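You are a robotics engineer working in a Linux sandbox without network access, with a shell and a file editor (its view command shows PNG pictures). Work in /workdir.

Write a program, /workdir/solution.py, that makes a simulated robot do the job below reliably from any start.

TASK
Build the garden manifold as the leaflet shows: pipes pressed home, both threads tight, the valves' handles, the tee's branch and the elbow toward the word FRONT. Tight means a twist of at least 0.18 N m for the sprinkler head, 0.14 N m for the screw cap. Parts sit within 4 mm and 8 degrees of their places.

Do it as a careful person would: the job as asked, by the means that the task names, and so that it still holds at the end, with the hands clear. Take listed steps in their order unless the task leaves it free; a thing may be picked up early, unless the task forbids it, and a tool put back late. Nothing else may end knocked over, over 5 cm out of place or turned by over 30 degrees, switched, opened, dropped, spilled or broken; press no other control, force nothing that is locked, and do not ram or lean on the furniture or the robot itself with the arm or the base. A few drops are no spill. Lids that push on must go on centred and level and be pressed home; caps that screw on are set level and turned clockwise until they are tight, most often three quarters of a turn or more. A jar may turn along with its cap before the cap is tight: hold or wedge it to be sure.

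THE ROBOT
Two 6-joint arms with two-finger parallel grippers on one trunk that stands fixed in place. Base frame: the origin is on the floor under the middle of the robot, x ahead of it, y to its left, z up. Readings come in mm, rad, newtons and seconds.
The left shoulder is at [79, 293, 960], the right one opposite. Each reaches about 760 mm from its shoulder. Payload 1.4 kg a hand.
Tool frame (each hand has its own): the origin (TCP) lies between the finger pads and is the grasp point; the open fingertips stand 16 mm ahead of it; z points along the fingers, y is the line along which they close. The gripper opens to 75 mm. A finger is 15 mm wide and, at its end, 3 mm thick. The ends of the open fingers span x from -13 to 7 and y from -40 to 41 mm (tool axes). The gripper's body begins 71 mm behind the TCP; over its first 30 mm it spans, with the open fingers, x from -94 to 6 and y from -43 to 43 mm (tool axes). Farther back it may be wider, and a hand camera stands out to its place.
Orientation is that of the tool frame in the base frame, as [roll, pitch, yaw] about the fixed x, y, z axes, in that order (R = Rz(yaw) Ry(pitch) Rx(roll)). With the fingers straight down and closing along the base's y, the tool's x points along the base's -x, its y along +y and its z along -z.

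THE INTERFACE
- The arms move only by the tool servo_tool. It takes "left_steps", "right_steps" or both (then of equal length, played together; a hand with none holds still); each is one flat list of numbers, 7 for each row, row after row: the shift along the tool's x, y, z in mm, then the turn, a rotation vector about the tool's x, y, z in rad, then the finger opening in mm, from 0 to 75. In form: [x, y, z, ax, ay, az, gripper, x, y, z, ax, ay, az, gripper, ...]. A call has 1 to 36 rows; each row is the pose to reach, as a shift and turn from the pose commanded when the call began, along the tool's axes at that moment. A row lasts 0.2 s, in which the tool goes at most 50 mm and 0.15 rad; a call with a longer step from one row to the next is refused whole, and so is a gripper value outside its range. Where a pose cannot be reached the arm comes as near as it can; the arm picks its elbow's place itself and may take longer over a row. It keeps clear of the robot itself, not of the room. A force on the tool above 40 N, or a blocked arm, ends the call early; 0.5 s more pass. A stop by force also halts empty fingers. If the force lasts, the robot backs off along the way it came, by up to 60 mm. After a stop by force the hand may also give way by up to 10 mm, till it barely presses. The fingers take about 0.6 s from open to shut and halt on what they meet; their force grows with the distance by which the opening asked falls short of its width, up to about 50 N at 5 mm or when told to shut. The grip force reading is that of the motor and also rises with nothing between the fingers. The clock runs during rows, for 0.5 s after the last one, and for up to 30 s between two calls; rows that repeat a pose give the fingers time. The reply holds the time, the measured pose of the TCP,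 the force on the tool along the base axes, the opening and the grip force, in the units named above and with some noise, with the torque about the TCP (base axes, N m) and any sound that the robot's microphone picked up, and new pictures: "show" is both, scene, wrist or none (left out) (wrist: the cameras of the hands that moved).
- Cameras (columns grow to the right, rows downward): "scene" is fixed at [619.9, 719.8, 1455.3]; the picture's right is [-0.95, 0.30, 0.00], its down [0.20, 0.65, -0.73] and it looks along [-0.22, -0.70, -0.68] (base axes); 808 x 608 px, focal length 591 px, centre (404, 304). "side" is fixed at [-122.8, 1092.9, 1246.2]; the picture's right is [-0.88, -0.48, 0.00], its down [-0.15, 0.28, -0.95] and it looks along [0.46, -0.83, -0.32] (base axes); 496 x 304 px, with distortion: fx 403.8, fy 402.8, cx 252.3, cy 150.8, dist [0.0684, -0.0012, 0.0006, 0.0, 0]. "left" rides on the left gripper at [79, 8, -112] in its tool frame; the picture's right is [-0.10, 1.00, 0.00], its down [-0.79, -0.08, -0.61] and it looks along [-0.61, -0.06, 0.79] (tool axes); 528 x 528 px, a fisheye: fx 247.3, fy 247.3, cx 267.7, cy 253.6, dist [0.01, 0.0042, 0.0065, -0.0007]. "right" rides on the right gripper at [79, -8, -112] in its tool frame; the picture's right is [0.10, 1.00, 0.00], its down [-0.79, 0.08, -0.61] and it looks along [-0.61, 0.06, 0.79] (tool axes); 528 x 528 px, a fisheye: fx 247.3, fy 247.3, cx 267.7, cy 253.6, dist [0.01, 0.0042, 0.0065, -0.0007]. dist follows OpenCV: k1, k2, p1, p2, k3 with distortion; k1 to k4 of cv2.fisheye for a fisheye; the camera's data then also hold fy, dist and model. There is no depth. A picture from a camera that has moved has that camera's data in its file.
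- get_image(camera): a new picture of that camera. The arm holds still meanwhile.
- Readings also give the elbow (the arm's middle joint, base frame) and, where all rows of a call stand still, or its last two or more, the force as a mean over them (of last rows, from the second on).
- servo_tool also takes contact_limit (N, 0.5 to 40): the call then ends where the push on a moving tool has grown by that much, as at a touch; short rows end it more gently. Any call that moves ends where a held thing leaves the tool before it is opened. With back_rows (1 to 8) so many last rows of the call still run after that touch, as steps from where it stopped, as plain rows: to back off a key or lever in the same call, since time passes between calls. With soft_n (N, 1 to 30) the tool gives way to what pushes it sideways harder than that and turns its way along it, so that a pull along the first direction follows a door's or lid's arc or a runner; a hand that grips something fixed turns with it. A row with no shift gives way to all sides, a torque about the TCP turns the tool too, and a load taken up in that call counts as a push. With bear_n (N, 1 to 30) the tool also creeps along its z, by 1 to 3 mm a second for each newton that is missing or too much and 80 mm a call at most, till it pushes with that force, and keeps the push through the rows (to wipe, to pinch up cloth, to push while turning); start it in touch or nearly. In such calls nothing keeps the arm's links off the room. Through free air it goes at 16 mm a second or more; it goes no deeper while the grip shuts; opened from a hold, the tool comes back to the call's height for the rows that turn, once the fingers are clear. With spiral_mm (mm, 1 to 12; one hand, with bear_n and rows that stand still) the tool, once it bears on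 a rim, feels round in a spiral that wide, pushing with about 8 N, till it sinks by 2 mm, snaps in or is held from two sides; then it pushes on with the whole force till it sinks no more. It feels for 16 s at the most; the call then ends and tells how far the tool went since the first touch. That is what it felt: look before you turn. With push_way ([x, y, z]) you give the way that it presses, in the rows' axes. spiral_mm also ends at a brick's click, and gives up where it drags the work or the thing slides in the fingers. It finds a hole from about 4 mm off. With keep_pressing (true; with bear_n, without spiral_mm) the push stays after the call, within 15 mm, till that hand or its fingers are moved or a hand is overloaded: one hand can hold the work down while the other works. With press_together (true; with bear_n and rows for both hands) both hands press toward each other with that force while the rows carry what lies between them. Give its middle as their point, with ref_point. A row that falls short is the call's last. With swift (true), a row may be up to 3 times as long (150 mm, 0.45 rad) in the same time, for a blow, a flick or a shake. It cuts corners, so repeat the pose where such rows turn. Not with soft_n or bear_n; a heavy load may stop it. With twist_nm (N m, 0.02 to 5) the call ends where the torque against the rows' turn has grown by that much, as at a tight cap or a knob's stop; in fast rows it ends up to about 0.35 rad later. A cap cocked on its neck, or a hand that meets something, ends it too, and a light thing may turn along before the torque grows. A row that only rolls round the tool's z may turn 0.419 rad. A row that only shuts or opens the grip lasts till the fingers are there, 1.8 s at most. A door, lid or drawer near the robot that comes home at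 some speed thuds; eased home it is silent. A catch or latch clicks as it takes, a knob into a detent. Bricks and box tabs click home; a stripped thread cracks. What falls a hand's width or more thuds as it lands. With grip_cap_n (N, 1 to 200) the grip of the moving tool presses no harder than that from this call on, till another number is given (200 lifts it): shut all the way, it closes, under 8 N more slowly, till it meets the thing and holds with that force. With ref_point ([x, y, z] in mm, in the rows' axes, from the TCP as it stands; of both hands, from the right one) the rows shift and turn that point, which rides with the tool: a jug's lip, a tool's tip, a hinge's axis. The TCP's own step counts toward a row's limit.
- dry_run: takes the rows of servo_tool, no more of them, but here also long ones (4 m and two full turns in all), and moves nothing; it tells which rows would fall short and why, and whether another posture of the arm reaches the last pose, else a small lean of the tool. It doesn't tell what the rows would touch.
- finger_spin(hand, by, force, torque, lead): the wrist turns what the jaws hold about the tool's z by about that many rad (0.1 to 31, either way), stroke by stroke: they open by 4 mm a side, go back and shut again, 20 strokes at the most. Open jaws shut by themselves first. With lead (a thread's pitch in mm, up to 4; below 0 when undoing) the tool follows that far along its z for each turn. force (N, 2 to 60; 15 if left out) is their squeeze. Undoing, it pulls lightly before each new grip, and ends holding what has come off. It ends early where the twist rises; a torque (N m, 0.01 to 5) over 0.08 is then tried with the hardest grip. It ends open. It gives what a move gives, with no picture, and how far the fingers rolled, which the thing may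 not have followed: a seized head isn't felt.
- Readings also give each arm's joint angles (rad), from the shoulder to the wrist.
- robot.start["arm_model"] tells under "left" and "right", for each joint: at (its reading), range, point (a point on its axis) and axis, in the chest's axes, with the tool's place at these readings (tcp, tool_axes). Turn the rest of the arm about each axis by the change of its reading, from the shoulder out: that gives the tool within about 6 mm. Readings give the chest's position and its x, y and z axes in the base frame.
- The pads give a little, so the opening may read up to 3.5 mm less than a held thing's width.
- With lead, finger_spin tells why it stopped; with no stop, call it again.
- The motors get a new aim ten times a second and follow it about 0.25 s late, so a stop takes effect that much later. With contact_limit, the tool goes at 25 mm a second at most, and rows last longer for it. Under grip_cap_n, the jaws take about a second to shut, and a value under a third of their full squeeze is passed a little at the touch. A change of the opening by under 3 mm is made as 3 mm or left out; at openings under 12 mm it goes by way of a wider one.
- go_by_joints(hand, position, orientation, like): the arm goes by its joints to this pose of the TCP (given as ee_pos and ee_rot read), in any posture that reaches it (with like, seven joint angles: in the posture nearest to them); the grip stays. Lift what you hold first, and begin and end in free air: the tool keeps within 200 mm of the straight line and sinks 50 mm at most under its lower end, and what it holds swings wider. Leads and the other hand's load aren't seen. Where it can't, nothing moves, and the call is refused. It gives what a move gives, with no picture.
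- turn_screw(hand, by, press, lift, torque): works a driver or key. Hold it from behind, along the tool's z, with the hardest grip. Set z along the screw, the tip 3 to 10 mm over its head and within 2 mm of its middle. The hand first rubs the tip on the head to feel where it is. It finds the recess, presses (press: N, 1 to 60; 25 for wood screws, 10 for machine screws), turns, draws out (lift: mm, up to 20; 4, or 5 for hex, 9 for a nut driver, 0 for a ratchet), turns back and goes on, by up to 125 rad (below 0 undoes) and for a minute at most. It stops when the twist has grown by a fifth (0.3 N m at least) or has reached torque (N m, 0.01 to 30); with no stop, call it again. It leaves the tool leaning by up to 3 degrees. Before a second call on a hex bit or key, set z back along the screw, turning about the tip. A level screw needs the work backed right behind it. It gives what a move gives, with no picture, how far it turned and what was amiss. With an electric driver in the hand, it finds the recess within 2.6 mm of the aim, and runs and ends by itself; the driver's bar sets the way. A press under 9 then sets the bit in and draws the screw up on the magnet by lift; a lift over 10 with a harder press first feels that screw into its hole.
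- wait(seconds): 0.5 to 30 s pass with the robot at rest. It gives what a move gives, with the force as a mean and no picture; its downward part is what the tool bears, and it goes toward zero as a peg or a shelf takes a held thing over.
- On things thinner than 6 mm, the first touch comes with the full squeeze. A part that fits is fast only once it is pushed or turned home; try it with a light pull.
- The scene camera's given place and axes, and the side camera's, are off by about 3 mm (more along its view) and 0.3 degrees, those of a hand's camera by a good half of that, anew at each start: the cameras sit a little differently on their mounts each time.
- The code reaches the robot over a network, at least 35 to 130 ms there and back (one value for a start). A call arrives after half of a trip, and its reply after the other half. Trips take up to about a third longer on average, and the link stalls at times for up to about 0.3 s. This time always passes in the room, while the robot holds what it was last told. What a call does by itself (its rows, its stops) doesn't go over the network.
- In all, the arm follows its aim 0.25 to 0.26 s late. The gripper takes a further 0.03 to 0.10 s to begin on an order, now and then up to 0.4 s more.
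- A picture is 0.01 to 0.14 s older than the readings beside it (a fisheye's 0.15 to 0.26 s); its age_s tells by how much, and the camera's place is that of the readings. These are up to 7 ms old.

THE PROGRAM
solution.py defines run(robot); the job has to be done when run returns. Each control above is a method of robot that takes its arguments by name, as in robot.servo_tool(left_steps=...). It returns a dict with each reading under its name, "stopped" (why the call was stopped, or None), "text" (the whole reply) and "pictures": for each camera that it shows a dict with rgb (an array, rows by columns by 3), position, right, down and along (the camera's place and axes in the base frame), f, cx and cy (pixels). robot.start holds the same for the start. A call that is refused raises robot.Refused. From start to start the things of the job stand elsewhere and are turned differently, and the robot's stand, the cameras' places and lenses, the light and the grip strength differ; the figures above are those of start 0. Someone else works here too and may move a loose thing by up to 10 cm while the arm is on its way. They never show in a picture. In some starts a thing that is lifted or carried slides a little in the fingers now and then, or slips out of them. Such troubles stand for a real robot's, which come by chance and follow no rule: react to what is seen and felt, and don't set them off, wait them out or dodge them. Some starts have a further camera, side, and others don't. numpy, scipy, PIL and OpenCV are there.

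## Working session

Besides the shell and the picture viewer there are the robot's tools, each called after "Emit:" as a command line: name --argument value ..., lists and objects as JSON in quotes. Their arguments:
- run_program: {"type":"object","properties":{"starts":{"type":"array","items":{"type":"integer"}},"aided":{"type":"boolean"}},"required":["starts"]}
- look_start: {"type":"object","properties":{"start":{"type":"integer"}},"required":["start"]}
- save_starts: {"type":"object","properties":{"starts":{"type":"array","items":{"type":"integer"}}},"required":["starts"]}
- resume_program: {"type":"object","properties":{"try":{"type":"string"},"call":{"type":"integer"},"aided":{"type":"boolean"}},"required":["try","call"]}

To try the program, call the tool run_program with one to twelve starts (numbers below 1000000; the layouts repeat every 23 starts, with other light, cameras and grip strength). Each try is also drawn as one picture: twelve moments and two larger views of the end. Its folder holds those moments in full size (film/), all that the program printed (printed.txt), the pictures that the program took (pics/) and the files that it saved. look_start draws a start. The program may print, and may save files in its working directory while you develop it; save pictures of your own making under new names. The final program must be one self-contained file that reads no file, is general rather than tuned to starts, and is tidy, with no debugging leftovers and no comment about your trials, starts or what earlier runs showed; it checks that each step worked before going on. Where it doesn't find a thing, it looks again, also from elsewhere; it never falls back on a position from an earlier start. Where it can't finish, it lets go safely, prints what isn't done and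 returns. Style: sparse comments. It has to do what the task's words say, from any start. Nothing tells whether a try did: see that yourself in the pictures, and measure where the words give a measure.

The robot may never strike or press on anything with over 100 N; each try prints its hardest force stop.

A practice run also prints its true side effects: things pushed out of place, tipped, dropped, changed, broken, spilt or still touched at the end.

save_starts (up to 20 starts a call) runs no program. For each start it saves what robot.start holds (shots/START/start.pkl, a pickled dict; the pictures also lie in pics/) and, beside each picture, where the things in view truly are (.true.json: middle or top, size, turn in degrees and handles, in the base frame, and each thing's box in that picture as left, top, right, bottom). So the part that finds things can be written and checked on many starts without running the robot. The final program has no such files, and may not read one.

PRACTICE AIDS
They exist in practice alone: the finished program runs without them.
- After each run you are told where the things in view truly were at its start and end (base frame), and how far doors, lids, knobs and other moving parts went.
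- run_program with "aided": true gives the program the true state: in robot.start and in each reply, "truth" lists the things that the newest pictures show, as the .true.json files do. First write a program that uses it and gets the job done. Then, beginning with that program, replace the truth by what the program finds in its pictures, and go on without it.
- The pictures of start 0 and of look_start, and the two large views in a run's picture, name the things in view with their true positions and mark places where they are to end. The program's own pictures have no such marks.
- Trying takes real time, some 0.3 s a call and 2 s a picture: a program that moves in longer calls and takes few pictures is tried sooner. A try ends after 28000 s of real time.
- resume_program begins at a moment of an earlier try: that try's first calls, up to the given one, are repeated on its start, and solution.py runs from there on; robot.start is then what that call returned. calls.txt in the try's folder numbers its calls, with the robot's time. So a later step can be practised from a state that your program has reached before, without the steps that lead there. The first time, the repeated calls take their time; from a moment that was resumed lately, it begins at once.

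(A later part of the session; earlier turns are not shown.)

```bash
cd /workdir && wc -l src/* && cat src/k_find.py
```

```text
    91 src/a_geometry.py
   147 src/b_shapes.py
    90 src/bb_parts.py
    65 src/c_camera.py
    86 src/cc_colour.py
    76 src/d_outline.py
    54 src/e_kinematics.py
    72 src/f_match.py
   133 src/g_world.py
   243 src/h_arm.py
    64 src/i_clear.py
   112 src/j_grips.py
   296 src/k_find.py
    66 src/l_paths.py
   252 src/m_cell.py
   175 src/n_routes.py
    54 src/o_joints.py
   193 src/p_hands.py
   326 src/q_fit.py
   184 src/r_job.py
  2779 total


# ---------------------------------------------------------------- finding things

BACKDROP = (WOOD, PLANK, UNKNOWN)
WAYS = 16


class Clues:
    """A picture's edges at half size, by their direction and by the material within; known things are left blank."""

    def __init__(self, view, known):
        self.view, self.made = view, (None, None)
        grid = np.stack(np.meshgrid(*(np.arange(0, n, 2.0) for n in view.size)), -1)
        material = [cast(known + view.hands, view.eye, view.rays(strip))[2] for strip in np.array_split(grid.reshape(-1, 2), 16)]
        self.clear = view.inside(grid) & np.isin(np.concatenate(material), BACKDROP).reshape(grid.shape[:2])

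    def gradients(self):
        """The edges' energy, and the cosine and sine of twice their direction."""
        image = cv2.GaussianBlur(np.log(self.view.rgb + 25), (0, 0), 0.8)
        gx, gy = cv2.Sobel(image, cv2.CV_32F, 1, 0) / 8, cv2.Sobel(image, cv2.CV_32F, 0, 1) / 8
        xx, xy, yy = dot(gx, gx), dot(gx, gy), dot(gy, gy) + 1e-9
        return xx + yy, (xx - yy) / (xx + yy), 2 * xy / (xx + yy)

    def patches(self, materials):
        """Where the colours suit one of the materials and an edge is near."""
        suits, energy = [self.view.palette.suits(self.view.rgb, material) for material in materials], self.gradients()[0]
        near = cv2.dilate(energy / (energy + 0.04 ** 2), np.ones((21, 21)))
        return cv2.blur(np.max(suits, 0) ** 0.5, (5, 5))[::2, ::2] * near[::2, ::2]

    def edges(self, material):
        suits, (energy, cos, sin) = self.view.palette.suits(self.view.rgb, material), self.gradients()
        within, beyond, maps = 0.08 + 0.92 * suits ** 0.4, 0.3 + 0.7 * (1 - 0.8 * suits) ** 0.5, []
        sharp = energy / (energy + (0.02 if material == WHITE else 0.04) ** 2)
        for angle in np.arange(WAYS, dtype=np.float32) * 2 * np.pi / WAYS:
            step = np.round(2.3 * np.array([np.sin(angle), np.cos(angle)])).astype(int)
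            across = np.maximum(np.cos(2 * angle) * cos + np.sin(2 * angle) * sin, 0) ** 2
            edges = sharp * across * np.roll(within, step, (0, 1)) * np.roll(beyond, -step, (0, 1))
            edges = cv2.blur(cv2.dilate(edges, np.ones((5, 5))), (5, 5))[::2, ::2]
            maps.append(np.int8(np.round(100 * (edges - 0.3) * self.clear)))
        return maps

    def maps(self, materials):
        if self.made[0] != materials:
            self.made = materials, np.array([self.edges(material) for material in materials])
        return self.made[1]


class Templates:
    """A thing's outline from all sides, as points, normals, materials and length."""
    COUNT, POINTS = 240, 56

    def __init__(self, name):
        self.shape, self.made = SHAPES[name], {}
        self.materials = sorted(set(self.shape.material) - {HOLE, UNKNOWN})
        k = np.arange(self.COUNT) + 0.5
        self.sides = turn(2, 2.39996 * k) @ turn(1, np.arccos(1 - 2 * k / self.COUNT))
        self.view = View(dict(right=(1, 0, 0), down=(0, -1, 0), along=-UP, position=220 * UP, f=300, cx=150, cy=150,
                              rgb=np.zeros((300, 300, 3))))

    def make(self, side):
        if side not in self.made:
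            body = Body('', self.shape, inverse(self.sides[side]) @ pose(-self.shape.centre))
            outline = Outline(self.view, [body], [body], 2.0)
            outline.keep(outline.inner < HOLE)
            run = np.cumsum(outline.length)
            k = np.searchsorted(run, (np.arange(self.POINTS) + 0.5) / self.POINTS * run[-1])
            self.made[side] = np.c_[outline.local[k], outline.normals[k] @ [[1, 0, 0], [0, -1, 0]] @ body.T[:3, :3],
                                    np.searchsorted(self.materials, outline.inner[k]), np.full(len(k), run[-1])]
        return self.made[side]

    def scores(self, clues, poses, shifts):
        """How well each pose, moved by each of its shifts, matches the picture's edges."""
        if len(poses) > 32:
            return np.vstack([self.scores(clues, poses[k:k + 32], shifts[k:k + 32]) for k in range(0, len(poses), 32)])
        view, maps = clues.view, clues.maps(self.materials)
        eyes = apply(inverse(poses), view.eye[None])[:, 0] - self.shape.centre
        rows = np.array([self.make(side) for side in (eyes @ self.sides[:, :3, 2].T).argmax(1)])
        points = apply(poses, rows[..., :3])
        pixels = view.project(points)
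        slopes = np.stack([view.project(points + axis) - pixels for axis in np.eye(3)], -1)
        normals = (slopes @ (rows[..., 3:6] @ np.swapaxes(poses[:, :3, :3], 1, 2))[..., None])[..., 0]
        way = np.round(np.arctan2(normals[..., 1], normals[..., 0]) * WAYS / (2 * np.pi)).astype(int) % WAYS
        index = (rows[..., 6].astype(int) * WAYS + way)[..., None].astype(np.int32)
        for axis, size in ((1, maps.shape[2]), (0, maps.shape[3])):
            place = np.float32(slopes[:, :, axis] / 2) @ np.float32(np.swapaxes(shifts, 1, 2))
            index = index * size + np.clip(place + np.float32(pixels[..., axis, None] / 2 + 0.5), 0, size - 1).astype(np.int32)
        return maps.ravel()[index].mean(1) / 100 * np.sqrt(rows[:, :1, 7])


templates_of = lru_cache(None)(Templates)


def top_height(points, known):
    """Height of the table or board under each point."""
    height = np.full(points.shape[:-1], TABLE_Z)
    for body in known:
        for (x0, x1), (y0, y1), (_, z) in SLABS.get(body.name, ()):
            x, y = np.moveaxis((points[..., :2] - body.T[:2, 3]) @ body.T[:2, :2], -1, 0)
            height[(x > x0) & (x < x1) & (y > y0) & (y < y1)] = TABLE_Z + z
    return height


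def settled(body, known):
    """The body's pose with the small error in its height over what it rests on taken out."""
    points = apply(body.T, body.shape.skin(3))
    lift = (top_height(points, known) - points[:, 2]).max()
    return shifted(body.T, lift * (abs(lift) < 3.5) * UP)


STEP, TILE = 3.0, 42.0


def guesses(name, clues, known, area, count):
    """The best matching poses of a part that rests within the area (two corners), found tile by tile."""
    templates, shape, poses = templates_of(name), SHAPES[name], []
    for T in resting(name, sum(RESTS[name], [])):
        order = HOLDS[name][0] if abs(T[2, 2]) > 0.99 else 1
        turns = 1 if order == ROUND else int(np.pi / order * norm(apply(T, shape.points)[:, :2]).max() / STEP) + 1
        poses += list(turn(2, np.arange(turns) * 2 * np.pi / order / turns) @ T)
    poses = np.array(poses)
    levels = 8 * np.unique(np.round(apply(poses, shape.centre[None])[:, 0, 2] / 8 + 0.5))[:, None, None] * UP
    feet = np.array([points[np.argsort(points[:, 2] + np.arange(len(points)) % 4 * 6)[:24]]
                     for points in (apply(T, shape.points) for T in poses)])
    tile = np.stack(np.meshgrid(*[np.arange(-TILE / 2, TILE / 2, STEP)] * 2, 0), -1).reshape(-1, 3)
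    span = int((TILE + 2 * shape.radius) / 3) + 3
    around = 1.5 * np.stack(np.meshgrid(*[np.arange(-span, span + 1)] * 2, 0, indexing='ij'), -1).reshape(-1, 3)
    under = np.int32([(np.round((tile[:, None] + foot)[..., :2] / 1.5) + span) @ [2 * span + 1, 1] for foot in feet])
    patches, found = [c.patches(templates.materials) for c in clues], []
    for x, y in product(*(np.arange(low + TILE / 2, high + TILE / 2, TILE) for low, high in zip(*area))):
        middle, seen, votes = np.array([x, y, TABLE_Z]), [], 0
        for c, patch in zip(clues, patches):
            pixels = c.view.project(middle + tile + levels) / 2
            clear = sample(np.float32(c.clear), pixels)
            if clear.max() > 0.5 and norm(c.view.eye - middle) < 380:
                seen.append(c)
                votes = votes + clear * (sample(patch, pixels) - 0.25)
        if np.max(votes) > 0:
            lift = (np.float32(top_height(middle + around, known))[under] - np.float32(feet[:, None, :, 2])).max(-1) - TABLE_Z
            shifts = tile + lift[..., None] * UP
            scores = sum(templates.scores(c, shifted(poses, middle), shifts) for c in seen) / np.sqrt(len(seen))
            found += [(scores[k].max(), shifted(poses[k], middle + shifts[k, scores[k].argmax()]))
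                      for k in np.argsort(-scores.max(1))[:40]]
    chosen = []
    for _, T in sorted(found, key=lambda f: -f[0]):
        near = [U for U in chosen if norm(apply(T, shape.centre) - apply(U, shape.centre)) < 5 * STEP]
        if len(near) < 4 and all(likeness(name, T, U) < np.cos(25 * DEG) for U in near):
            chosen.append(T)
        if len(chosen) == count:
            break
    return chosen


def likeness(name, T, U):
    """Cosine of the angle by which two poses of a thing look different."""
    axis = T[:3, 2] @ U[:3, 2]
    if HOLDS[name][0] == 1:
        return min(axis, T[:3, 1] @ U[:3, 1])
    return abs(axis) if name in REVERSIBLE else axis


def refine(body, views, known, covariance):
    """Fits the body's pose to the edges in the pictures; covariance is that of its first guess, about its middle."""
    frame = pose(body.centre) @ pose(rotation=body.T[:3, :3])
    local, step, A = inverse(frame) @ body.T, np.zeros(6), about(body.centre)
    for sigma in (3.0, 1.8, 1.1):
        outlines = [(view, Outline(view, [body], [body] + known + view.hands)) for view in views]
        matches = [Matches(view, outline, np.ceil(2 * sigma)) for view, outline in outlines if len(outline.owner)]
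        for _ in range(3):
            H = np.linalg.inv(covariance)
            g = -H @ step
            for match in matches:
                pixels, rows = twist_rows(match.view, match.outline)
                way, trust = match.residuals(pixels, sigma)
                J, weights = rows @ A, trust * match.outline.length / 3 / sigma ** 2
                H, g = H + J.T @ (J * weights[:, None]), g + J.T @ (weights * way)
            step = step + np.linalg.solve(H, g)
            body.T = nudged(frame, step) @ local


def evidence(body, views, known):
    """How much the pictures speak for the body, by its outline and its colours, and that outline's length."""
    total = seen = 0.0
    for view in views:
        among = [body] + known + view.hands
        outline = Outline(view, [body], among)
        if not len(outline.owner):
            continue
        support, length = Matches(view, outline, 2).support(body)
        total, seen = total + (support - 0.2) * length, seen + length
        grid = np.stack(np.meshgrid(*map(np.arange, outline.pixels.min(0), outline.pixels.max(0), [2, 2])), -1)
        grid = grid[view.inside(grid)]
        _, owner, material = cast(among, view.eye, view.rays(grid))
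        suits = view.palette.suits(sample(view.rgb, grid), material) ** 0.3
        for m in set(material[owner == 0]) - {HOLE, UNKNOWN}:
            own = suits[(owner == 0) & (material == m)]
            total += 6 * np.sqrt(len(own)) * (min(own.mean(), 0.75) - 0.62)
    return total, seen


def sureness(body, views, known):
    total, length = evidence(body, views, [other for other in known if other is not body])
    return total / (length + 40)


def missing(body, views, known):
    """Whether the pictures plainly show that the body is not there."""
    total, length = evidence(body, views, [other for other in known if other is not body])
    return total < 0.05 * length - 8


def apart(body, other):
    """The greatest distance between the same points of two poses of one thing."""
    return norm(apply(body.T - other.T, body.shape.points)).max()


def overlap(body, other):
    """Share of the body that lies within the other; pegs, on which parts stand, don't count."""
    if norm(body.centre - other.centre) > body.shape.radius + other.shape.radius or other.name.endswith('board'):
        return 0.0
    return np.mean(other.shape.distances(apply(inverse(other.T) @ body.T, body.shape.core)).min(1) < 0)


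# how far a thing may be from where it was guessed, and the handicap of a fit with that freedom
FREEDOMS = (spread((3, 3, 0.7), (1.5, 1.5, 10)), 0.0), (spread(3, 10), 0.04)


def respun(body, views, known):
    """The body, or itself turned about its axis if that suits better, as where it leans on something."""
    turned = max((Body(body.name, body.shape, T) for T in body.T @ turn(2, np.radians(np.arange(20, 341, 20)))),
                 key=lambda other: evidence(other, views, known)[0])
    refine(turned, views, known, spread(3, 10))
    turned.sureness = sureness(turned, views, known)
    return turned if turned.sureness > body.sureness + 0.03 else body


def find(names, views, known, area):
    """Looks for things of these names (one for each entry); returns those found, the surest first."""
    known, wanted, found, candidates = list(known), list(names), [], []

    def judged(body, near, handicap):
        total, length = evidence(body, near, known)
        body.sureness = total / (length + 40)
        return total - handicap * length, body, near, handicap, len(found)

    clues = [Clues(view, known) for view in views]
    for name in dict.fromkeys(names):
        for T, (covariance, handicap) in product(guesses(name, clues, known, area, 8 + 4 * names.count(name)), FREEDOMS):
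            body = Body(name, SHAPES[name], T)
            near = [view for view in views if view.may_show(body)]
            refine(body, near, known, covariance)
            candidates.append(judged(body, near, handicap))
    while candidates and wanted:
        candidates.sort(key=lambda c: c[0])
        _, body, near, handicap, among = candidates.pop()
        if body.name not in wanted or any(overlap(body, other) > 0.1 for other in known):
            continue
        if among < len(found):
            candidates.append(judged(body, near, handicap))
        else:
            if HOLDS[body.name][0] == 1 and body.T[2, 2] < 0.99:
                body = respun(body, near, known)
            found.append(body)
            known.append(body)
            wanted.remove(body.name)
    return found


def find_slab(name, view, area, height, tilt):
    """Finds a board or the header by its colour against the table; it may seem off by this height and tilt."""
    (_, x), (_, y), (_, z) = SLABS[name][0]
    grid = np.stack(np.meshgrid(np.arange(-x - 21, x + 24, 6), np.arange(-y - 21, y + 24, 6), z / 2), -1).reshape(-1, 3)
    beyond = (np.abs(grid[:, :2]) - [x, y]).max(1)
    random = np.random.default_rng(0)
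    chosen = random.permutation(np.flatnonzero(beyond > -24))[:500]
    grid, signs = grid[chosen], -np.sign(beyond[chosen])
    own = view.palette.suits(view.rgb, PLANK if name == 'header' else WOOD)
    mask = cv2.GaussianBlur(own ** 0.3 - view.palette.suits(view.rgb, TABLE) ** 0.3, (0, 0), 1.5)
    steps, results = np.array([15, 15, height, tilt * DEG, tilt * DEG, 10 * DEG]), []
    for yaw in (-150, -90, -30):
        tries = np.c_[random.uniform(*area, (2000, 2)), np.zeros((2000, 3)), random.normal(yaw, 25, 2000) * DEG]
        for k in range(18):
            poses = pose(tries[:, :3] + TABLE_Z * UP) @ turn(0, tries[:, 3]) @ turn(1, tries[:, 4]) @ turn(2, tries[:, 5])
            pixels = (view.project(apply(poses[j:j + 100], grid)) for j in range(0, len(poses), 100))
            scores = np.concatenate([(sample(mask, p) * view.inside(p)) @ signs for p in pixels]) / len(signs)
            scores -= 0.002 * norm(tries[:, 2:5] / steps[2:5]) ** 2
            best = np.argsort(-scores)[:20]
            tries = np.repeat(tries[best], 15, 0) + random.normal(size=(300, 6)) * steps * 0.86 ** k
        results.append((scores[best[0]], poses[best[0]]))
    score, T = max(results, key=lambda result: result[0])
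    T = T @ turn(2, np.pi * (T[0, 1] < 0))
    bodies = [Body(name, SHAPES[name], T @ turn(2, angle)) for angle in (0, np.pi)[:1 + (name == 'header')]]
    for body in bodies:
        refine(body, [view], [], spread((5, 5, min(height, 5)), (min(tilt, 1.5), min(tilt, 1.5), 2)))
        body.sureness = score
    return max(bodies, key=lambda body: evidence(body, [view], [])[0])
```

```bash
cd /workdir && cat src/r_job.py
```

```text
# ---------------------------------------------------------------- the job

class Job(Fitter):

    def __init__(self, robot):
        super().__init__(robot)
        self.goals, tops = [], {}
        for name, outlet in LEAFLET:
            self.goals.append(Goal(self.header, name, outlet, tops.get(outlet)))
            if name != 'washer':
                tops[outlet] = self.goals[-1]

    def advance(self, goal):
        """Takes a part that suits the goal one step nearer to it."""
        for arm in self.arms:
            if self.held(arm) and self.held(arm).name != goal.name:
                self.put_away(arm)
        parts = [part for part in self.parts if isinstance(part.holder, Arm)]
        parts = parts or [part for part in self.loose() if part.name == goal.name]
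        if not parts:
            return self.fell_in(goal) or self.seek(goal.name)
        (_, route), part = min(((plan(self, part, goal), part) for part in parts), key=lambda option: option[0][0])
        if not route:
            if part in self.just_found:
                self.disown(part)
            elif not part.holder:
                if goal.troubles % 2 and self.make_room(part):
                    return
                self.mislay(part)
            raise Trouble('no way to bring the %s to its place' % goal.name)
        station, (side, k, grip) = route[0]
        if not part.holder:
            self.take(part, station, side, k, grip)
        elif station.work:
            (self.hook_on if goal.name == 'washer' else self.enter)(goal, part, side, k)
        else:
            self.set_down(part, station, side, k, grip)

    def make_room(self, part):
        """Takes away a neighbour that may be in the way of taking this part."""
        for other in sorted(self.loose(), key=lambda other: norm(other.centre - part.centre))[1:]:
            if norm(other.centre - part.centre) < 130:
                start = start_station(self, Grips(other))
                cost, choice = cheapest([start])
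                if np.isfinite(cost):
                    self.take(other, start, *choice)
                    return True

    def fell_in(self, goal):
        """Whether a part that got lost over its place has dropped into it."""
        for part, point in list(self.last_seen.items()):
            if part.name == goal.name and part not in self.world.bodies and norm(point - goal.seat()[:3, 3]) < 100:
                goal.part = part
                self.world.put(part, goal.seat(), spread(0.5, (0.5, 0.5, 5)), goal.parent)
                self.inspect(goal.outlet)
                if part in self.world.bodies and part.sureness > PLAIN:
                    return True
                self.mislay(part)
                goal.part = None

    def seek(self, name):
        """Looks for a missing part where it was last seen, and then all over the table."""
        parts = [part for part in self.parts if part.name == name and part not in self.world.bodies]
        areas = [around(self.last_seen[part], 135) for part in parts if part in self.last_seen]
        (x0, y0), (x1, y1) = self.table
        areas += [np.array([[x0, y], [x1, y + (y1 - y0) / 3]]) for y in np.linspace(y0, y1, 4)[:3]]
        for area in areas:
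            lost = self.search(parts, area)
            self.just_found = [part for part in parts if part not in lost]
            if self.just_found:
                return
        self.decoys, self.slant = [], 0.2 - 1.5 * np.clip(self.slant, -0.4, 0.4)
        raise Lost('the %s was not found' % name)

    def recover(self, goal):
        """After a mishap, frees the hands from the manifold and makes sure where things are."""
        touched = goal.part is not None
        for arm in self.arms:
            part = self.held(arm)
            touched |= norm(apply(inverse(self.header.T), arm.T[:3, 3]) / (330, 150, 350)) < 1
            if part and arm.slipped():
                self.mislay(part)
            elif part and part is goal.part:
                with suppress(Trouble):
                    self.leave(goal)
            elif arm.strained() or (part and norm(goal.miss(part)) < 20):
                with suppress(NoWay):
                    arm.go(shifted(arm.T @ pose([0, 0, 0 if part else -BACK]), 20 * UP), pace=6)
            if not self.held(arm) and arm.opening < 35:
                arm.hold(45, rows=1)
        self.park_both()
        if touched or self.header not in self.world.bodies:
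            self.find_header()
            self.inspect(goal.outlet)
        for arm in self.arms:
            if self.held(arm) and goal.troubles % 2 == 0:
                self.put_away(arm)

    def inspect(self, outlet):
        """Looks from two sides at what stands on an outlet; the goals that are not met are open again."""
        goals = [goal for goal in self.goals if goal.outlet == outlet and goal.part in self.world.bodies
                 and isinstance(goal.part.holder, Body)]
        if not goals:
            return
        self.world.doubt(self.header, NUDGE)
        views = self.look_at([(goals[-1].part.T[:3, 3] - 15 * UP, swing, 0.6, 170) for swing in (-0.5, 0.5)])
        seen = False
        for goal in goals[::-1]:
            seen |= goal.snapped
            if not seen or HOLDS[goal.name][0] == 1:
                seen = self.find_fitted(goal, views) or seen
            if not seen:
                self.mislay(goal.part)
            goal.done = goal.done and seen and abs(goal.askew(goal.part)) < ASKEW + 2 * DEG

    def install(self, goal):
        mishap, self.failed = False, []
        for _ in range(60):
            try:
                if mishap:
                    mishap = False
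                    self.recover(goal)
                if goal.parent not in self.world.bodies:
                    return
                if goal.part not in self.world.bodies:
                    goal.part = None
                    self.advance(goal)
                    continue
                {'screw cap': self.screw_tight, 'sprinkler head': self.screw_tight,
                 'washer': self.seat_washer}.get(goal.name, self.press_home)(goal)
                goal.done = True
                return
            except Trouble as trouble:
                mishap, goal.troubles = True, goal.troubles + (3 if isinstance(trouble, Lost) else 1)
                self.failed, self.trying = self.failed + self.trying, []
                if goal.troubles > 11:
                    raise
        raise Trouble('the %s does not get to its place' % goal.name)

    def survey(self):
        self.find_boards()
        self.search_boards()
        self.find_header()
        for part in self.loose():
            if overlap(part, self.header) > 0.1:
                self.mislay(part)
        for name in sorted({part.name for part in self.parts if part not in self.world.bodies}):
            with suppress(Trouble):
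                self.seek(name)

    def open_goals(self):
        return [goal for goal in self.goals if not goal.done]

    def build(self):
        for _ in range(6):
            while self.open_goals():
                self.install(self.open_goals()[0])
            for outlet in range(len(OUTLETS)):
                self.inspect(outlet)
            if not self.open_goals():
                return
        raise Trouble('the parts do not stay in their places')

    def withdraw(self):
        """Sets down what a hand still has, and takes both hands away."""
        for arm in self.arms:
            if self.held(arm):
                with suppress(Trouble):
                    self.put_away(arm)
        self.park_both()


def run(robot):
    job = Job(robot)
    for steps in ((job.survey, job.build), (job.withdraw,)):
        try:
            for step in steps:
                step()
        except (Trouble, robot.Refused) as trouble:
            print('Stopped: %s.' % trouble)
    if job.open_goals():
        print('Not done: %s.' % ', '.join(goal.name for goal in job.open_goals()))
```

```bash
cd /workdir && cat src/p_hands.py src/q_fit.py
```

```text
# ---------------------------------------------------------------- taking, carrying and setting down

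# a thing that is expected counts as seen from a sureness of SURE on, any other from PLAIN on
SURE, PLAIN = 0.1, 0.18
SLIDE = spread((0.7, 0.3, 0.7), (0.7, 2, 0.7))


class Hands(Cell):
    """Moves one part at a time, watching it with the hands' cameras."""

    def sureness(self, body, *views):
        return sureness(body, views, self.world.bodies)

    def move(self, arm, *poses, **options):
        if not arm.go(*poses, **options) or arm.strained():
            raise Trouble('the %s hand has met something' % arm.hand)

    def close_in(self, arm, aim, tolerance):
        """Goes to a pose that is worked out anew after each look."""
        for attempt in range(3):
            if norm(offset(arm.T, aim())[:3]) > tolerance + 0.3 * attempt:
                self.move(arm, aim(), pace=12, look=True)

    def in_hand(self, arm, part, covariance):
        """A covariance about the TCP as one of the held part."""
        A = about(-apply(inverse(arm.T), part.T[:3, 3]))
        return A @ covariance @ A.T

    def reach_for(self, arm, part, grip, opening):
        """Brings the open fingers round the part."""
        self.trying = [(arm, part.T @ grip)]
        self.travel(arm, part.T @ grip @ pose([0, 0, -BACK]), opening, look=True)
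        if missing(part, [arm.view], self.world.bodies):
            if not part.holder:
                self.disown(part)
            raise Trouble('the %s is not where it was' % part.name)
        self.just_found = []
        self.move(arm, part.T @ grip @ pose([0, 0, -12]), pace=12, look=True)
        self.close_in(arm, lambda: part.T @ grip, 1.2)

    def pinch(self, arm, part, width):
        arm.hold(0, rows=1)
        arm.hold()
        if not -2.1 < arm.gap - width < 2.5:
            self.let_go(arm, width + PLAY)
            if not part.holder:
                self.mislay(part)
            raise Trouble('the fingers missed the ' + part.name)
        arm.width = arm.gap

    def grasp(self, arm, part, grip, width):
        """Shuts the fingers on the part, which centres it between them."""
        miss = offset(inverse(arm.T) @ part.T @ grip, np.eye(4))
        self.pinch(arm, part, width)
        part.T = arm.T @ nudged(np.eye(4), miss * [1, 0, 1, 0, 1, 0]) @ inverse(grip)
        self.world.put(part, part.T, self.in_hand(arm, part, spread((1, 0.7, 1), (1.5, 2, 1.5))), arm)

    def grab(self, part, station, side, k, g):
        arm, width, grip = self.arms[side], station.grips.widths[g], station.grips.tools[g]
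        self.world.put(part, station.poses[k], about_middle(part, AT_REST), part.holder)
        if part.name == 'washer':
            # it is so thin that its height is felt, by the fingertips on the top below it
            self.reach_for(arm, part, shifted(grip, 4 * UP), width + PLAY)
            arm.touch(shifted(part.T @ grip, -2 * UP), force=3)
            arm.relax()
            part.T = shifted(part.T, (arm.T - part.T @ grip)[2, 3] * UP)
            arm.touch(shifted(arm.T, -UP), force=2)
        else:
            self.reach_for(arm, part, grip, width + station.play[side, k, g])
        self.grasp(arm, part, grip, width)

    def take(self, part, station, side, k, g):
        self.grab(part, station, side, k, g)
        arm = part.holder
        arm.go(shifted(arm.T, LIFT * UP), pace=10)
        self.watch(arm)
        if part.name == 'washer' and self.sureness(part, arm.view) < SURE / 2:
            self.mislay(part)
            raise Trouble('the washer has not come along')

    def mislay(self, part):
        self.last_seen[part] = part.centre
        self.ghosts += [part] * isinstance(part.holder, Body)
        self.world.forget(part)

    def disown(self, part):
        """Gives a part up; if it has only just been found, that was some other thing."""
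        self.decoys += [copy(part)] * (part in self.just_found)
        self.mislay(part)

    def watch(self, arm):
        """Makes sure how the part sits between the fingers, where it may have slid; returns whether it is seen."""
        part = self.held(arm)
        sinking = np.r_[arm.T[2, :3], 0, 0, 0]
        self.world.doubt(part, self.in_hand(arm, part, SLIDE + 2 * np.outer(sinking, sinking)))
        expected = inverse(arm.T) @ part.T
        arm.look()
        if arm.slipped():
            self.mislay(part)
            raise Trouble('the %s has slipped from the fingers' % part.name)
        views = self.second_look(arm)
        score, body = self.likeliest(arm, part, expected, views)
        if score > max(1.3 * self.sureness(part, *views) + 0.06 / len(views) ** 2, SURE) and apart(body, part) > 3:
            self.world.put(part, body.T, self.in_hand(arm, body, 2 * SLIDE), arm)
            arm.look()
            views = self.second_look(arm)
        return not missing(part, views, self.world.bodies)

    def likeliest(self, arm, part, expected, views):
        """The best of all the ways in which the part could be between the fingers, with its score."""
        angles = np.radians(np.arange(-90, 91, 6))
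        poses = arm.T @ turn(1, angles) @ expected
        shifts = np.array([(x, 0, z) for x in range(-24, 25, 2) for z in range(-24, 25, 2)]) @ arm.T[:3, :3].T
        scores = sum(templates_of(part.name).scores(Clues(view, []), poses, np.array([shifts] * len(poses))) for view in views)
        scores = scores * (1 - 0.3 * np.abs(angles)[:, None]) * (1 - 0.003 * norm(shifts))
        others, pads = [body for body in self.world.bodies if body is not part], carried(arm.T, finger_balls(arm.gap) - [0, 0, 4, 0])
        options = [(-np.inf, part)]
        for k in np.argsort(-scores.max(1))[:4]:
            shift = shifts[scores[k].argmax()]
            body = Body(part.name, part.shape, shifted(poses[k], shift))
            refine(body, views, others, spread(1.5, 3))
            if abs(clearance(pads, [body])) < 2.5 and all(overlap(body, other) < 0.05 for other in others):
                options.append((sureness(body, views, others) - 0.1 * abs(angles[k]) - 0.003 * norm(shift), body))
        return max(options, key=lambda option: option[0])

    def let_go(self, arm, opening, back=BACK):
        """Opens the fingers and draws them back."""
        if norm(arm.force) > 6:
            arm.relax()
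        arm.hold(min(opening, OPEN), rows=1)
        if back:
            ends = shifted(arm.T @ pose(-np.outer((1, 0.7, 0.4, 0), back * UP)), 3 * UP)
            try:
                arm.go(ends[np.argmax(arm.joints(ends)[1] > 0.03)], pace=12, look=True)
            except NoWay:
                arm.look()

    def set_down(self, part, station, side, k, g):
        arm = self.arms[side]

        def aim(height):
            return shifted(station.poses[k], height * UP) @ inverse(part.T) @ arm.T

        self.trying = [(arm, aim(0))]
        self.travel(arm, aim(LIFT))
        self.watch(arm)
        arm.go(aim(6), pace=12, look=True)
        arm.touch(aim(-3))
        self.world.put(part, station.poses[k], about_middle(part, AT_REST))
        self.let_go(arm, arm.gap + station.play[side, k, g])

    def put_away(self, arm):
        """Sets what the hand has on a free spot, and looks for it there anew."""
        part, side = self.held(arm), self.arms.index(arm)
        stations = resting_stations(self, Grips(part))
        while part.holder:
            station = min(stations, key=lambda station: station.best[side, -1] + station.extra, default=None)
            if station is None or np.isinf(station.best[side, -1]):
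                self.lay_down(arm)
            elif station.check(*station.choose(side, -1)):
                self.set_down(part, station, *station.choose(side, -1))
        self.mislay(part)
        before = part.T
        if not self.search([part], around(part.centre, 60)) and part.name == 'elbow' and part.T[:3, 0] @ before[:3, 0] < -0.8:
            self.swap_ends(part)

    def swap_ends(self, elbow):
        """The elbow's two ends look alike, but only one of them takes a pipe."""
        swap = pose([0, -40, 40], [[-1, 0, 0], [0, 0, 1], [0, 1, 0]])
        self.world.put(elbow, elbow.T @ swap, spread(1, 1.5), elbow.holder)

    def lay_down(self, arm):
        """Lets go of the part as low over the table as the grip allows, however it comes to lie."""
        part, obstacles, options = self.held(arm), self.in_way_of(arm), []
        local, load = inverse(arm.T) @ part.T, self.load(arm, arm.gap + PLAY)
        for spot, swing, tilt in product(self.spots, (-0.5, 0, 0.5), np.arange(-0.3, 1.4, 0.15)):
            T = leaning(bearing(arm, spot) + swing, tilt)
            T = shifted(T, spot - apply(T @ local, part.shape.centre))
            T = shifted(T, (1 + TABLE_Z - (carried(T, load) @ [0, 0, 1, -1]).min()) * UP)
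            q, margin = arm.joints(np.array([T, shifted(T, LIFT * UP), T @ pose([0, 0, -BACK])]))
            body = Body(part.name, part.shape, T @ local)
            if margin.min() > 0.08 and clearance(carried(T, load), obstacles, -np.inf) > 15 and room(arm, q, load, obstacles)[1:].min() > 10:
                options.append((body.centre[2] + 10 * np.exp((self.table[0, 0] + 45 - spot[0]) / 30), T))
        if not options:
            raise Trouble('no way to set down the ' + part.name)
        T = min(options, key=lambda option: option[0])[1]
        self.travel(arm, shifted(T, LIFT * UP))
        arm.go(shifted(T, 6 * UP), pace=12)
        arm.touch(shifted(T, -2 * UP))
        self.mislay(part)
        self.let_go(arm, arm.gap + PLAY)


# ---------------------------------------------------------------- putting a part in its place and making it fast

NUDGE = spread((1.2, 1.2, 0.05), (0.15, 0.15, 0.3))
ASIDE = np.stack(np.meshgrid(*[np.arange(-4, 4.1, 0.25)] * 2), -1)
GUIDED = spread((0.6, 0.6, 99), (1, 1, 999))
TIGHT, ASKEW = 0.3, 3.5 * DEG


class Fitter(Hands):

    def review(self, arm, goal):
        """Looks at the part and at the header, both of which a touch may have shifted."""
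        self.world.doubt(self.header, NUDGE)
        seen = self.watch(arm)
        views = [arm.view] + [eye.view for eye in self.arms if eye is self.watcher]
        if self.sureness(self.header, *views) < SURE / 2 > self.sureness(goal.parent, *views):
            self.mislay(self.header)
            raise Trouble('the header is not where it was')
        if goal.below and missing(goal.parent, views, self.world.bodies):
            raise Trouble('the %s is not seen in its place' % goal.parent.name)
        if not seen:
            raise Trouble('the %s is not seen between the fingers' % self.held(arm).name)

    def review_guided(self, goal):
        """The same where the part is on its way down its place."""
        part = goal.part
        self.world.doubt(self.header, NUDGE)
        self.world.doubt(part, self.in_hand(part.holder, part, SLIDE))
        self.world.measure(part, goal.on_axis(part), self.world.sensitivity(goal.parent), GUIDED)
        part.holder.look()
        self.second_look(part.holder)

    def enter(self, goal, part, side, k):
        """Taps the part onto its mouth, each time where the mouth is then likeliest to be, till it goes in."""
        arm = self.arms[side]

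        def aim(height, aside=(0, 0)):
            return shifted(goal.seat() @ SPINS[k], [*aside, goal.depth + height]) @ inverse(part.T) @ arm.T

        self.trying = [(arm, aim(-goal.depth))]
        self.travel(arm, aim(HOVER), look=True)
        self.stand_by(arm, part, goal.parent)
        creep, belief = np.zeros(2), (1 + dot(ASIDE, ASIDE) / 1.5) ** -2
        for _ in range(8):
            self.review(arm, goal)
            self.move(arm, aim(8), pace=6, look=True)
            self.second_look(arm)
            for _ in range(3):
                aside = ASIDE.reshape(-1, 2)[cv2.GaussianBlur(belief, (0, 0), 2.5).argmax()]
                for _ in range(3):
                    arm.go(shifted(arm.T, 4 * UP), aim(12, aside - creep), aim(3.5, aside - creep), pace=4)
                    over = goal.miss(part)[:2]
                    creep += 0.6 * np.clip(over - aside, -2, 2)
                    if norm(over - aside) < 0.7:
                        break
                arm.touch(shifted(arm.T, -(goal.miss(part)[2] + 4.5) * UP))
                *landed, height = goal.miss(part)
                if height > 4 and arm.strained():
                    raise Trouble('the %s hand has met something' % arm.hand)
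                if height > 4:
                    # it has met the mouth early, so it has slid down in the fingers
                    self.world.put(part, shifted(part.T, -height * UP), self.in_hand(arm, part, 4 * SLIDE), arm)
                    break
                if height > -3:
                    arm.touch(shifted(arm.T, -UP), force=4)
                    height = goal.miss(part)[2] + arm.flex(4)
                if height < -3 and norm(goal.miss(part)[:2]) < 4.5:
                    goal.part, goal.snapped, arm.sounds = part, False, ''
                    return
                off = ASIDE - (2 * over + landed) / 3
                belief *= 1 - 0.75 * np.exp(-dot(off, off) / 0.8)
            self.move(arm, shifted(arm.T, 6 * UP), aim(18), pace=6)
        if part.name == 'elbow':
            self.swap_ends(part)
        raise Trouble('the %s does not go into its place' % part.name)

    def find_fitted(self, goal, views):
        """Finds how a fitted part is turned, or the washer caught; returns whether the part may be there."""
        part, riders = goal.part, [(body, body.T) for body in self.parts if body.holder is goal.part]
        others = [body for body in self.world.bodies if body is not part]
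        poses = [part.T] + [goal.on_axis(part, -goal.depth)] * int(goal.miss(part)[2] > 2.5 - goal.depth)
        if HOLDS[part.name][0] == 1:
            poses = [T @ spin for T in poses for spin in turn(2, np.radians(np.arange(0, 360, 8)))]
        if part.name == 'washer':
            leans = turn(2, np.arange(8) * np.pi / 4) @ turn(1, 18 * DEG)
            poses = [goal.seat(), goal.on_axis(part, 0), *goal.on_axis(part, -4) @ leans]
        # where the front is hidden all turns look alike, so the present one counts for more
        body = max((Body(part.name, part.shape, T) for T in poses), key=lambda body: evidence(body, views, others)[0]
                   - 8 * (abs(wrap(goal.askew(body) - goal.askew(part))) > DEG))
        refine(body, views, others, spread((0.7, 0.7, 1.5), (0.7, 0.7, 6)))
        part.sureness = sureness(body, views, others)
        if part.sureness > SURE / 2:
            self.world.put(part, goal.on_axis(body), spread(0.4, (0.5, 0.5, 2)), goal.parent)
            for rider, T in riders:
                self.world.put(rider, T, spread(0.4, (0.5, 0.5, 2)), part)
        return part.sureness > PLAIN if part.name == 'washer' else not missing(body, views, others)

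    def leave(self, goal, height=None, back=BACK):
        """Lets go of the part, which stays on the manifold with its foot at this height."""
        part = goal.part
        arm = part.holder
        arm.relax()
        self.world.put(part, goal.on_axis(part, height), spread((0.3, 0.3, 0.7), (0.5, 0.5, 5)), goal.parent)
        self.world.doubt(self.header, NUDGE)
        self.let_go(arm, arm.gap + PLAY, back)
        if back and not self.find_fitted(goal, self.second_look(arm)):
            raise Trouble('the %s is not seen in its place' % part.name)

    def back_out(self, goal, reason):
        part, goal.part = goal.part, None
        part.holder.go(shifted(part.holder.T, (25 - min(goal.miss(part)[2], 0)) * UP), pace=6)
        raise Trouble('the %s %s' % (part.name, reason))

    def sink(self, goal):
        """Lets the part slide down as far as it goes with little force."""
        part, arm = goal.part, goal.part.holder
        for force in (0, 4, 8):
            arm.touch(goal.on_axis(part, -goal.depth) @ inverse(part.T) @ arm.T, force=force)
            if goal.miss(part)[2] < 3 - goal.depth or norm(goal.miss(part)[:2]) > 6:
                break
        self.review_guided(goal)
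        if goal.miss(part)[2] > -8:
            self.back_out(goal, 'sticks on its way in')

    def turn_part(self, goal, angle, force=0.0):
        part, arm = goal.part, goal.part.holder
        angles = np.linspace(0, angle, int(abs(angle) / 0.08) + 2)[1:]
        return arm.touch(*goal.on_axis(part) @ turn(2, angles) @ inverse(part.T) @ arm.T, force=force, pace=20)

    def regrip(self, goal, angle):
        """Takes the part anew, in the best way to turn it by the angle and then press it."""
        part = goal.part
        if isinstance(part.holder, Arm):
            self.leave(goal, -goal.depth)
            angle = -goal.askew(part)
        grips, poses = Grips(part), part.T @ kind_of(part.name).alike[:HOLDS[part.name][0]]
        for share in (1, 0.5, 0.2):
            stations = [Station(self, grips, poses @ turn(2, turned), 0, work, tilts=(0, 100))
                        for turned, work in ((0, 0), (share * angle, 2))]
            cost, choice = cheapest(stations)
            if np.isfinite(cost):
                self.grab(part, stations[0], *choice)
                part.holder.sounds = ''
                return
        raise Trouble('no way to take hold of the ' + part.name)

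    def face_front(self, goal):
        for _ in range(10):
            angle = -goal.askew(goal.part)
            if abs(angle) < 2 * DEG:
                return
            if abs(angle) > 8 * DEG:
                if abs(self.free_turn(goal)) < 7 * DEG:
                    self.regrip(goal, angle)
                angle = self.free_turn(goal) or np.clip(angle, -7 * DEG, 7 * DEG)
            self.turn_part(goal, angle)
            self.review_guided(goal)
        if abs(goal.askew(goal.part)) > 5 * DEG:
            raise Trouble('the %s does not turn to the front' % goal.name)

    def free_turn(self, goal):
        """How far the hand can turn the part toward the front as it holds it."""
        part, arm, angles = goal.part, goal.part.holder, np.linspace(0, -goal.askew(goal.part), 13)
        q, margin = arm.joints(goal.on_axis(part) @ turn(2, angles) @ inverse(part.T) @ arm.T)
        obstacles = [body for body in self.in_way_of(arm) if body is not part]
        gaps = room(arm, q, np.vstack([finger_balls(arm.gap)[ROOTS], PALM, WRIST, CAMERA]), obstacles)
        free = (margin > min(margin[0] - 0.01, 0.05)) & (gaps > min(gaps[0] - 1, 4))
        return angles[np.cumprod(free).sum() - 1]

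    def press(self, goal):
        """Presses harder and harder till the part is home; only a pipe that is nearly down gets the full force."""
        arm = goal.part.holder
        q, forces = arm.q, list(range(12, 41, 4))
        while True:
            goal.snapped |= 'snap' in arm.sounds
            left = goal.miss(goal.part)[2] + goal.depth
            if goal.home() or not forces or arm.stopped or (forces[0] > 16 and (left > 6 or goal.name not in PIPES)):
                return
            if left < -12:
                self.back_out(goal, 'has missed its place')
            arm.pulse(q, forces.pop(0))

    def press_home(self, goal):
        part = goal.part
        for _ in range(4):
            if not isinstance(part.holder, Arm):
                if goal.home() and abs(goal.askew(part)) < ASKEW:
                    return
                self.regrip(goal, -goal.askew(part))
            self.sink(goal)
            self.face_front(goal)
            self.press(goal)
            self.leave(goal, -goal.depth if goal.home() else None)
        raise Trouble('the %s does not stay in its place' % goal.name)

    def hook_on(self, goal, part, side, k):
        """Lowers the washer, leaning, so that its free side goes over the thread."""
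        arm = self.arms[side]

        def aim(height):
            return goal.over_mouth(height, 3, HOOK)[k] @ inverse(part.T) @ arm.T

        self.trying = [(arm, aim(0))]
        self.travel(arm, aim(HOVER + 5), look=True)
        self.stand_by(arm, part, goal.parent)
        self.review(arm, goal)
        self.move(arm, aim(14), pace=6, look=True)
        self.second_look(arm)
        self.close_in(arm, lambda: aim(11), 1.5)
        arm.touch(aim(2))
        goal.part = part

    def seat_washer(self, goal):
        """Draws the hooked washer against the thread, which centres it, and lets it drop."""
        part, arm = goal.part, goal.part.holder
        if not isinstance(arm, Arm):
            return
        k = round(goal.spin(part) / (2 * np.pi) * len(SPINS)) % len(SPINS)
        back = (goal.seat() @ SPINS[k])[:3, 1]

        def aim(height, lean):
            return goal.over_mouth(height, -2, lean)[k] @ inverse(part.T) @ arm.T

        for strokes in [[(0, HOOK, 0), (-1, HOOK, 1.5), (-1, RELEASE, 1.5)]] + [[(-1, HOOK, 1.5), (-1, RELEASE, 1.5)]] * 2:
            for height, lean, force in strokes:
                if not arm.slipped():
                    arm.touch(aim(height, lean), force=force, pull=2 * back)
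            if arm.slipped():
                # the thread has drawn it out of the fingers
                arm.go(shifted(arm.T, 10 * UP), aim(9, RELEASE), aim(1, RELEASE), pace=6)
                break
            arm.relax()
            if norm(goal.miss(part)[:2]) > 6 or not -8 < goal.miss(part)[2] < 1:
                self.back_out(goal, 'has not caught on the thread')
            arm.hold(arm.gap + 8, rows=1)
            arm.hold(0, rows=1)
            arm.hold()
            if arm.slipped():
                break
        else:
            self.back_out(goal, 'does not drop')
        # it may hang askew on the thread, so the shut fingers pat it down
        arm.touch(shifted(arm.T, 1.5 * back), shifted(arm.T, 1.5 * back - 7 * UP))
        arm.go(shifted(arm.T, 17 * UP), pace=6)
        self.leave(goal, -goal.depth)

    def screw_tight(self, goal):
        part, below = goal.part, goal.parent
        if isinstance(part.holder, Arm):
            part.holder.touch(shifted(part.holder.T, -2 * UP), force=3)
            self.turn_part(goal, -0.2, 3)
            self.leave(goal)
        turns = Station(self, Grips(part), goal.seat() @ NOTCHES, 0, 0.3, tilts=(0, 100))
        if below is self.header:
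            return self.tighten(goal, turns, *widest_sweep(turns.checked()))
        # the adaptor would turn along on its pipe, so the other hand holds it
        holds = Station(self, Grips(below), below.T @ kind_of(below.name).alike, 0, tilts=(90, 115))
        worth, sweep, hold = steadied_sweep(turns, holds)
        if np.isinf(worth):
            raise Trouble('no way to hold the %s and turn the %s' % (below.name, part.name))
        arm, width = self.arms[hold[0]], holds.grips.widths[hold[2]]
        self.reach_for(arm, below, inverse(below.T) @ holds.tool(*hold[1:]), width + holds.play[hold])
        self.pinch(arm, below, width)
        self.parked.add(arm)
        self.watcher = arm
        try:
            self.tighten(goal, turns, worth, sweep)
        finally:
            self.parked.discard(arm)
            self.watcher = None
            self.let_go(arm, width + holds.play[hold])

    def tighten(self, goal, station, worth, sweep):
        """Turns the part clockwise, stroke by stroke, till two strokes in a row have ended on a high twist."""
        if np.isinf(worth):
            raise Trouble('no way to turn the ' + goal.name)
        part, (side, k, g, steps) = goal.part, sweep
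        arm, grip, width = self.arms[side], station.grips.tools[g], station.grips.widths[g]
        free, tight = [0.06] * 3, 0

        def turned():
            return (k * NOTCH - goal.spin(part) + 1) % (2 * np.pi) - 1

        def rewind():
            self.world.put(part, goal.on_axis(part) @ turn(2, turned()), spread(0.5, (1, 1, 0.1)), goal.parent)

        def stroke(rise):
            rises = [rise]
            while turned() < steps * NOTCH - 0.05 and len(rises) < 30:
                if not self.turn_part(goal, -min(0.1 if rises[-1] > 0.12 else 0.35, steps * NOTCH - turned()), 3):
                    break
                rises.append(arm.torque[2] - np.median(free))
                # a weak grip slips before the full twist is reached
                if rises[-1] > TIGHT or (len(rises) > 4 and min(rises[-4:]) > 0.7 * TIGHT):
                    return True, rises[-1]
                free.extend([arm.torque[2]] * int(rises[-1] < 0.12))
            return False, rises[-1]

        def leeway(count, way):
            return min(count, arm.within_reach(arm.joints(part.T @ NOTCHES[way * np.arange(1, count + 2)] @ grip)[0]) - 1)

        # the hand sets to in the middle of its sweep, from where the robot can tell how far it gets either way
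        k -= steps // 2
        rewind()
        self.reach_for(arm, part, grip, width + PLAY)
        back, ahead = leeway(steps // 2, 1), leeway(steps - steps // 2, -1)
        k, steps, rise = k + back, back + ahead, 0.0
        if steps < 2:
            raise Trouble('no room to turn the ' + part.name)
        for _ in range(int(10 * np.pi / (steps * NOTCH)) + 2):
            self.grasp(arm, part, grip, width)
            firm, rise = stroke(rise)
            tight = (tight + 1) * firm
            self.leave(goal, back=BACK * (tight > 1))
            if tight > 1:
                if goal.miss(part)[2] > 3 - goal.depth:
                    raise Trouble('the %s jams before it is down' % part.name)
                return
            self.move(arm, shifted(arm.T, 4 * UP))
            way = shifted(part.T, 4 * UP) @ turn(2, np.linspace(0, turned(), steps + 1)) @ grip
            rewind()
            self.move(arm, *way[1:], look=True)
            self.close_in(arm, lambda: part.T @ grip, 1.8)
        raise Trouble('the %s does not get tight' % part.name)
```

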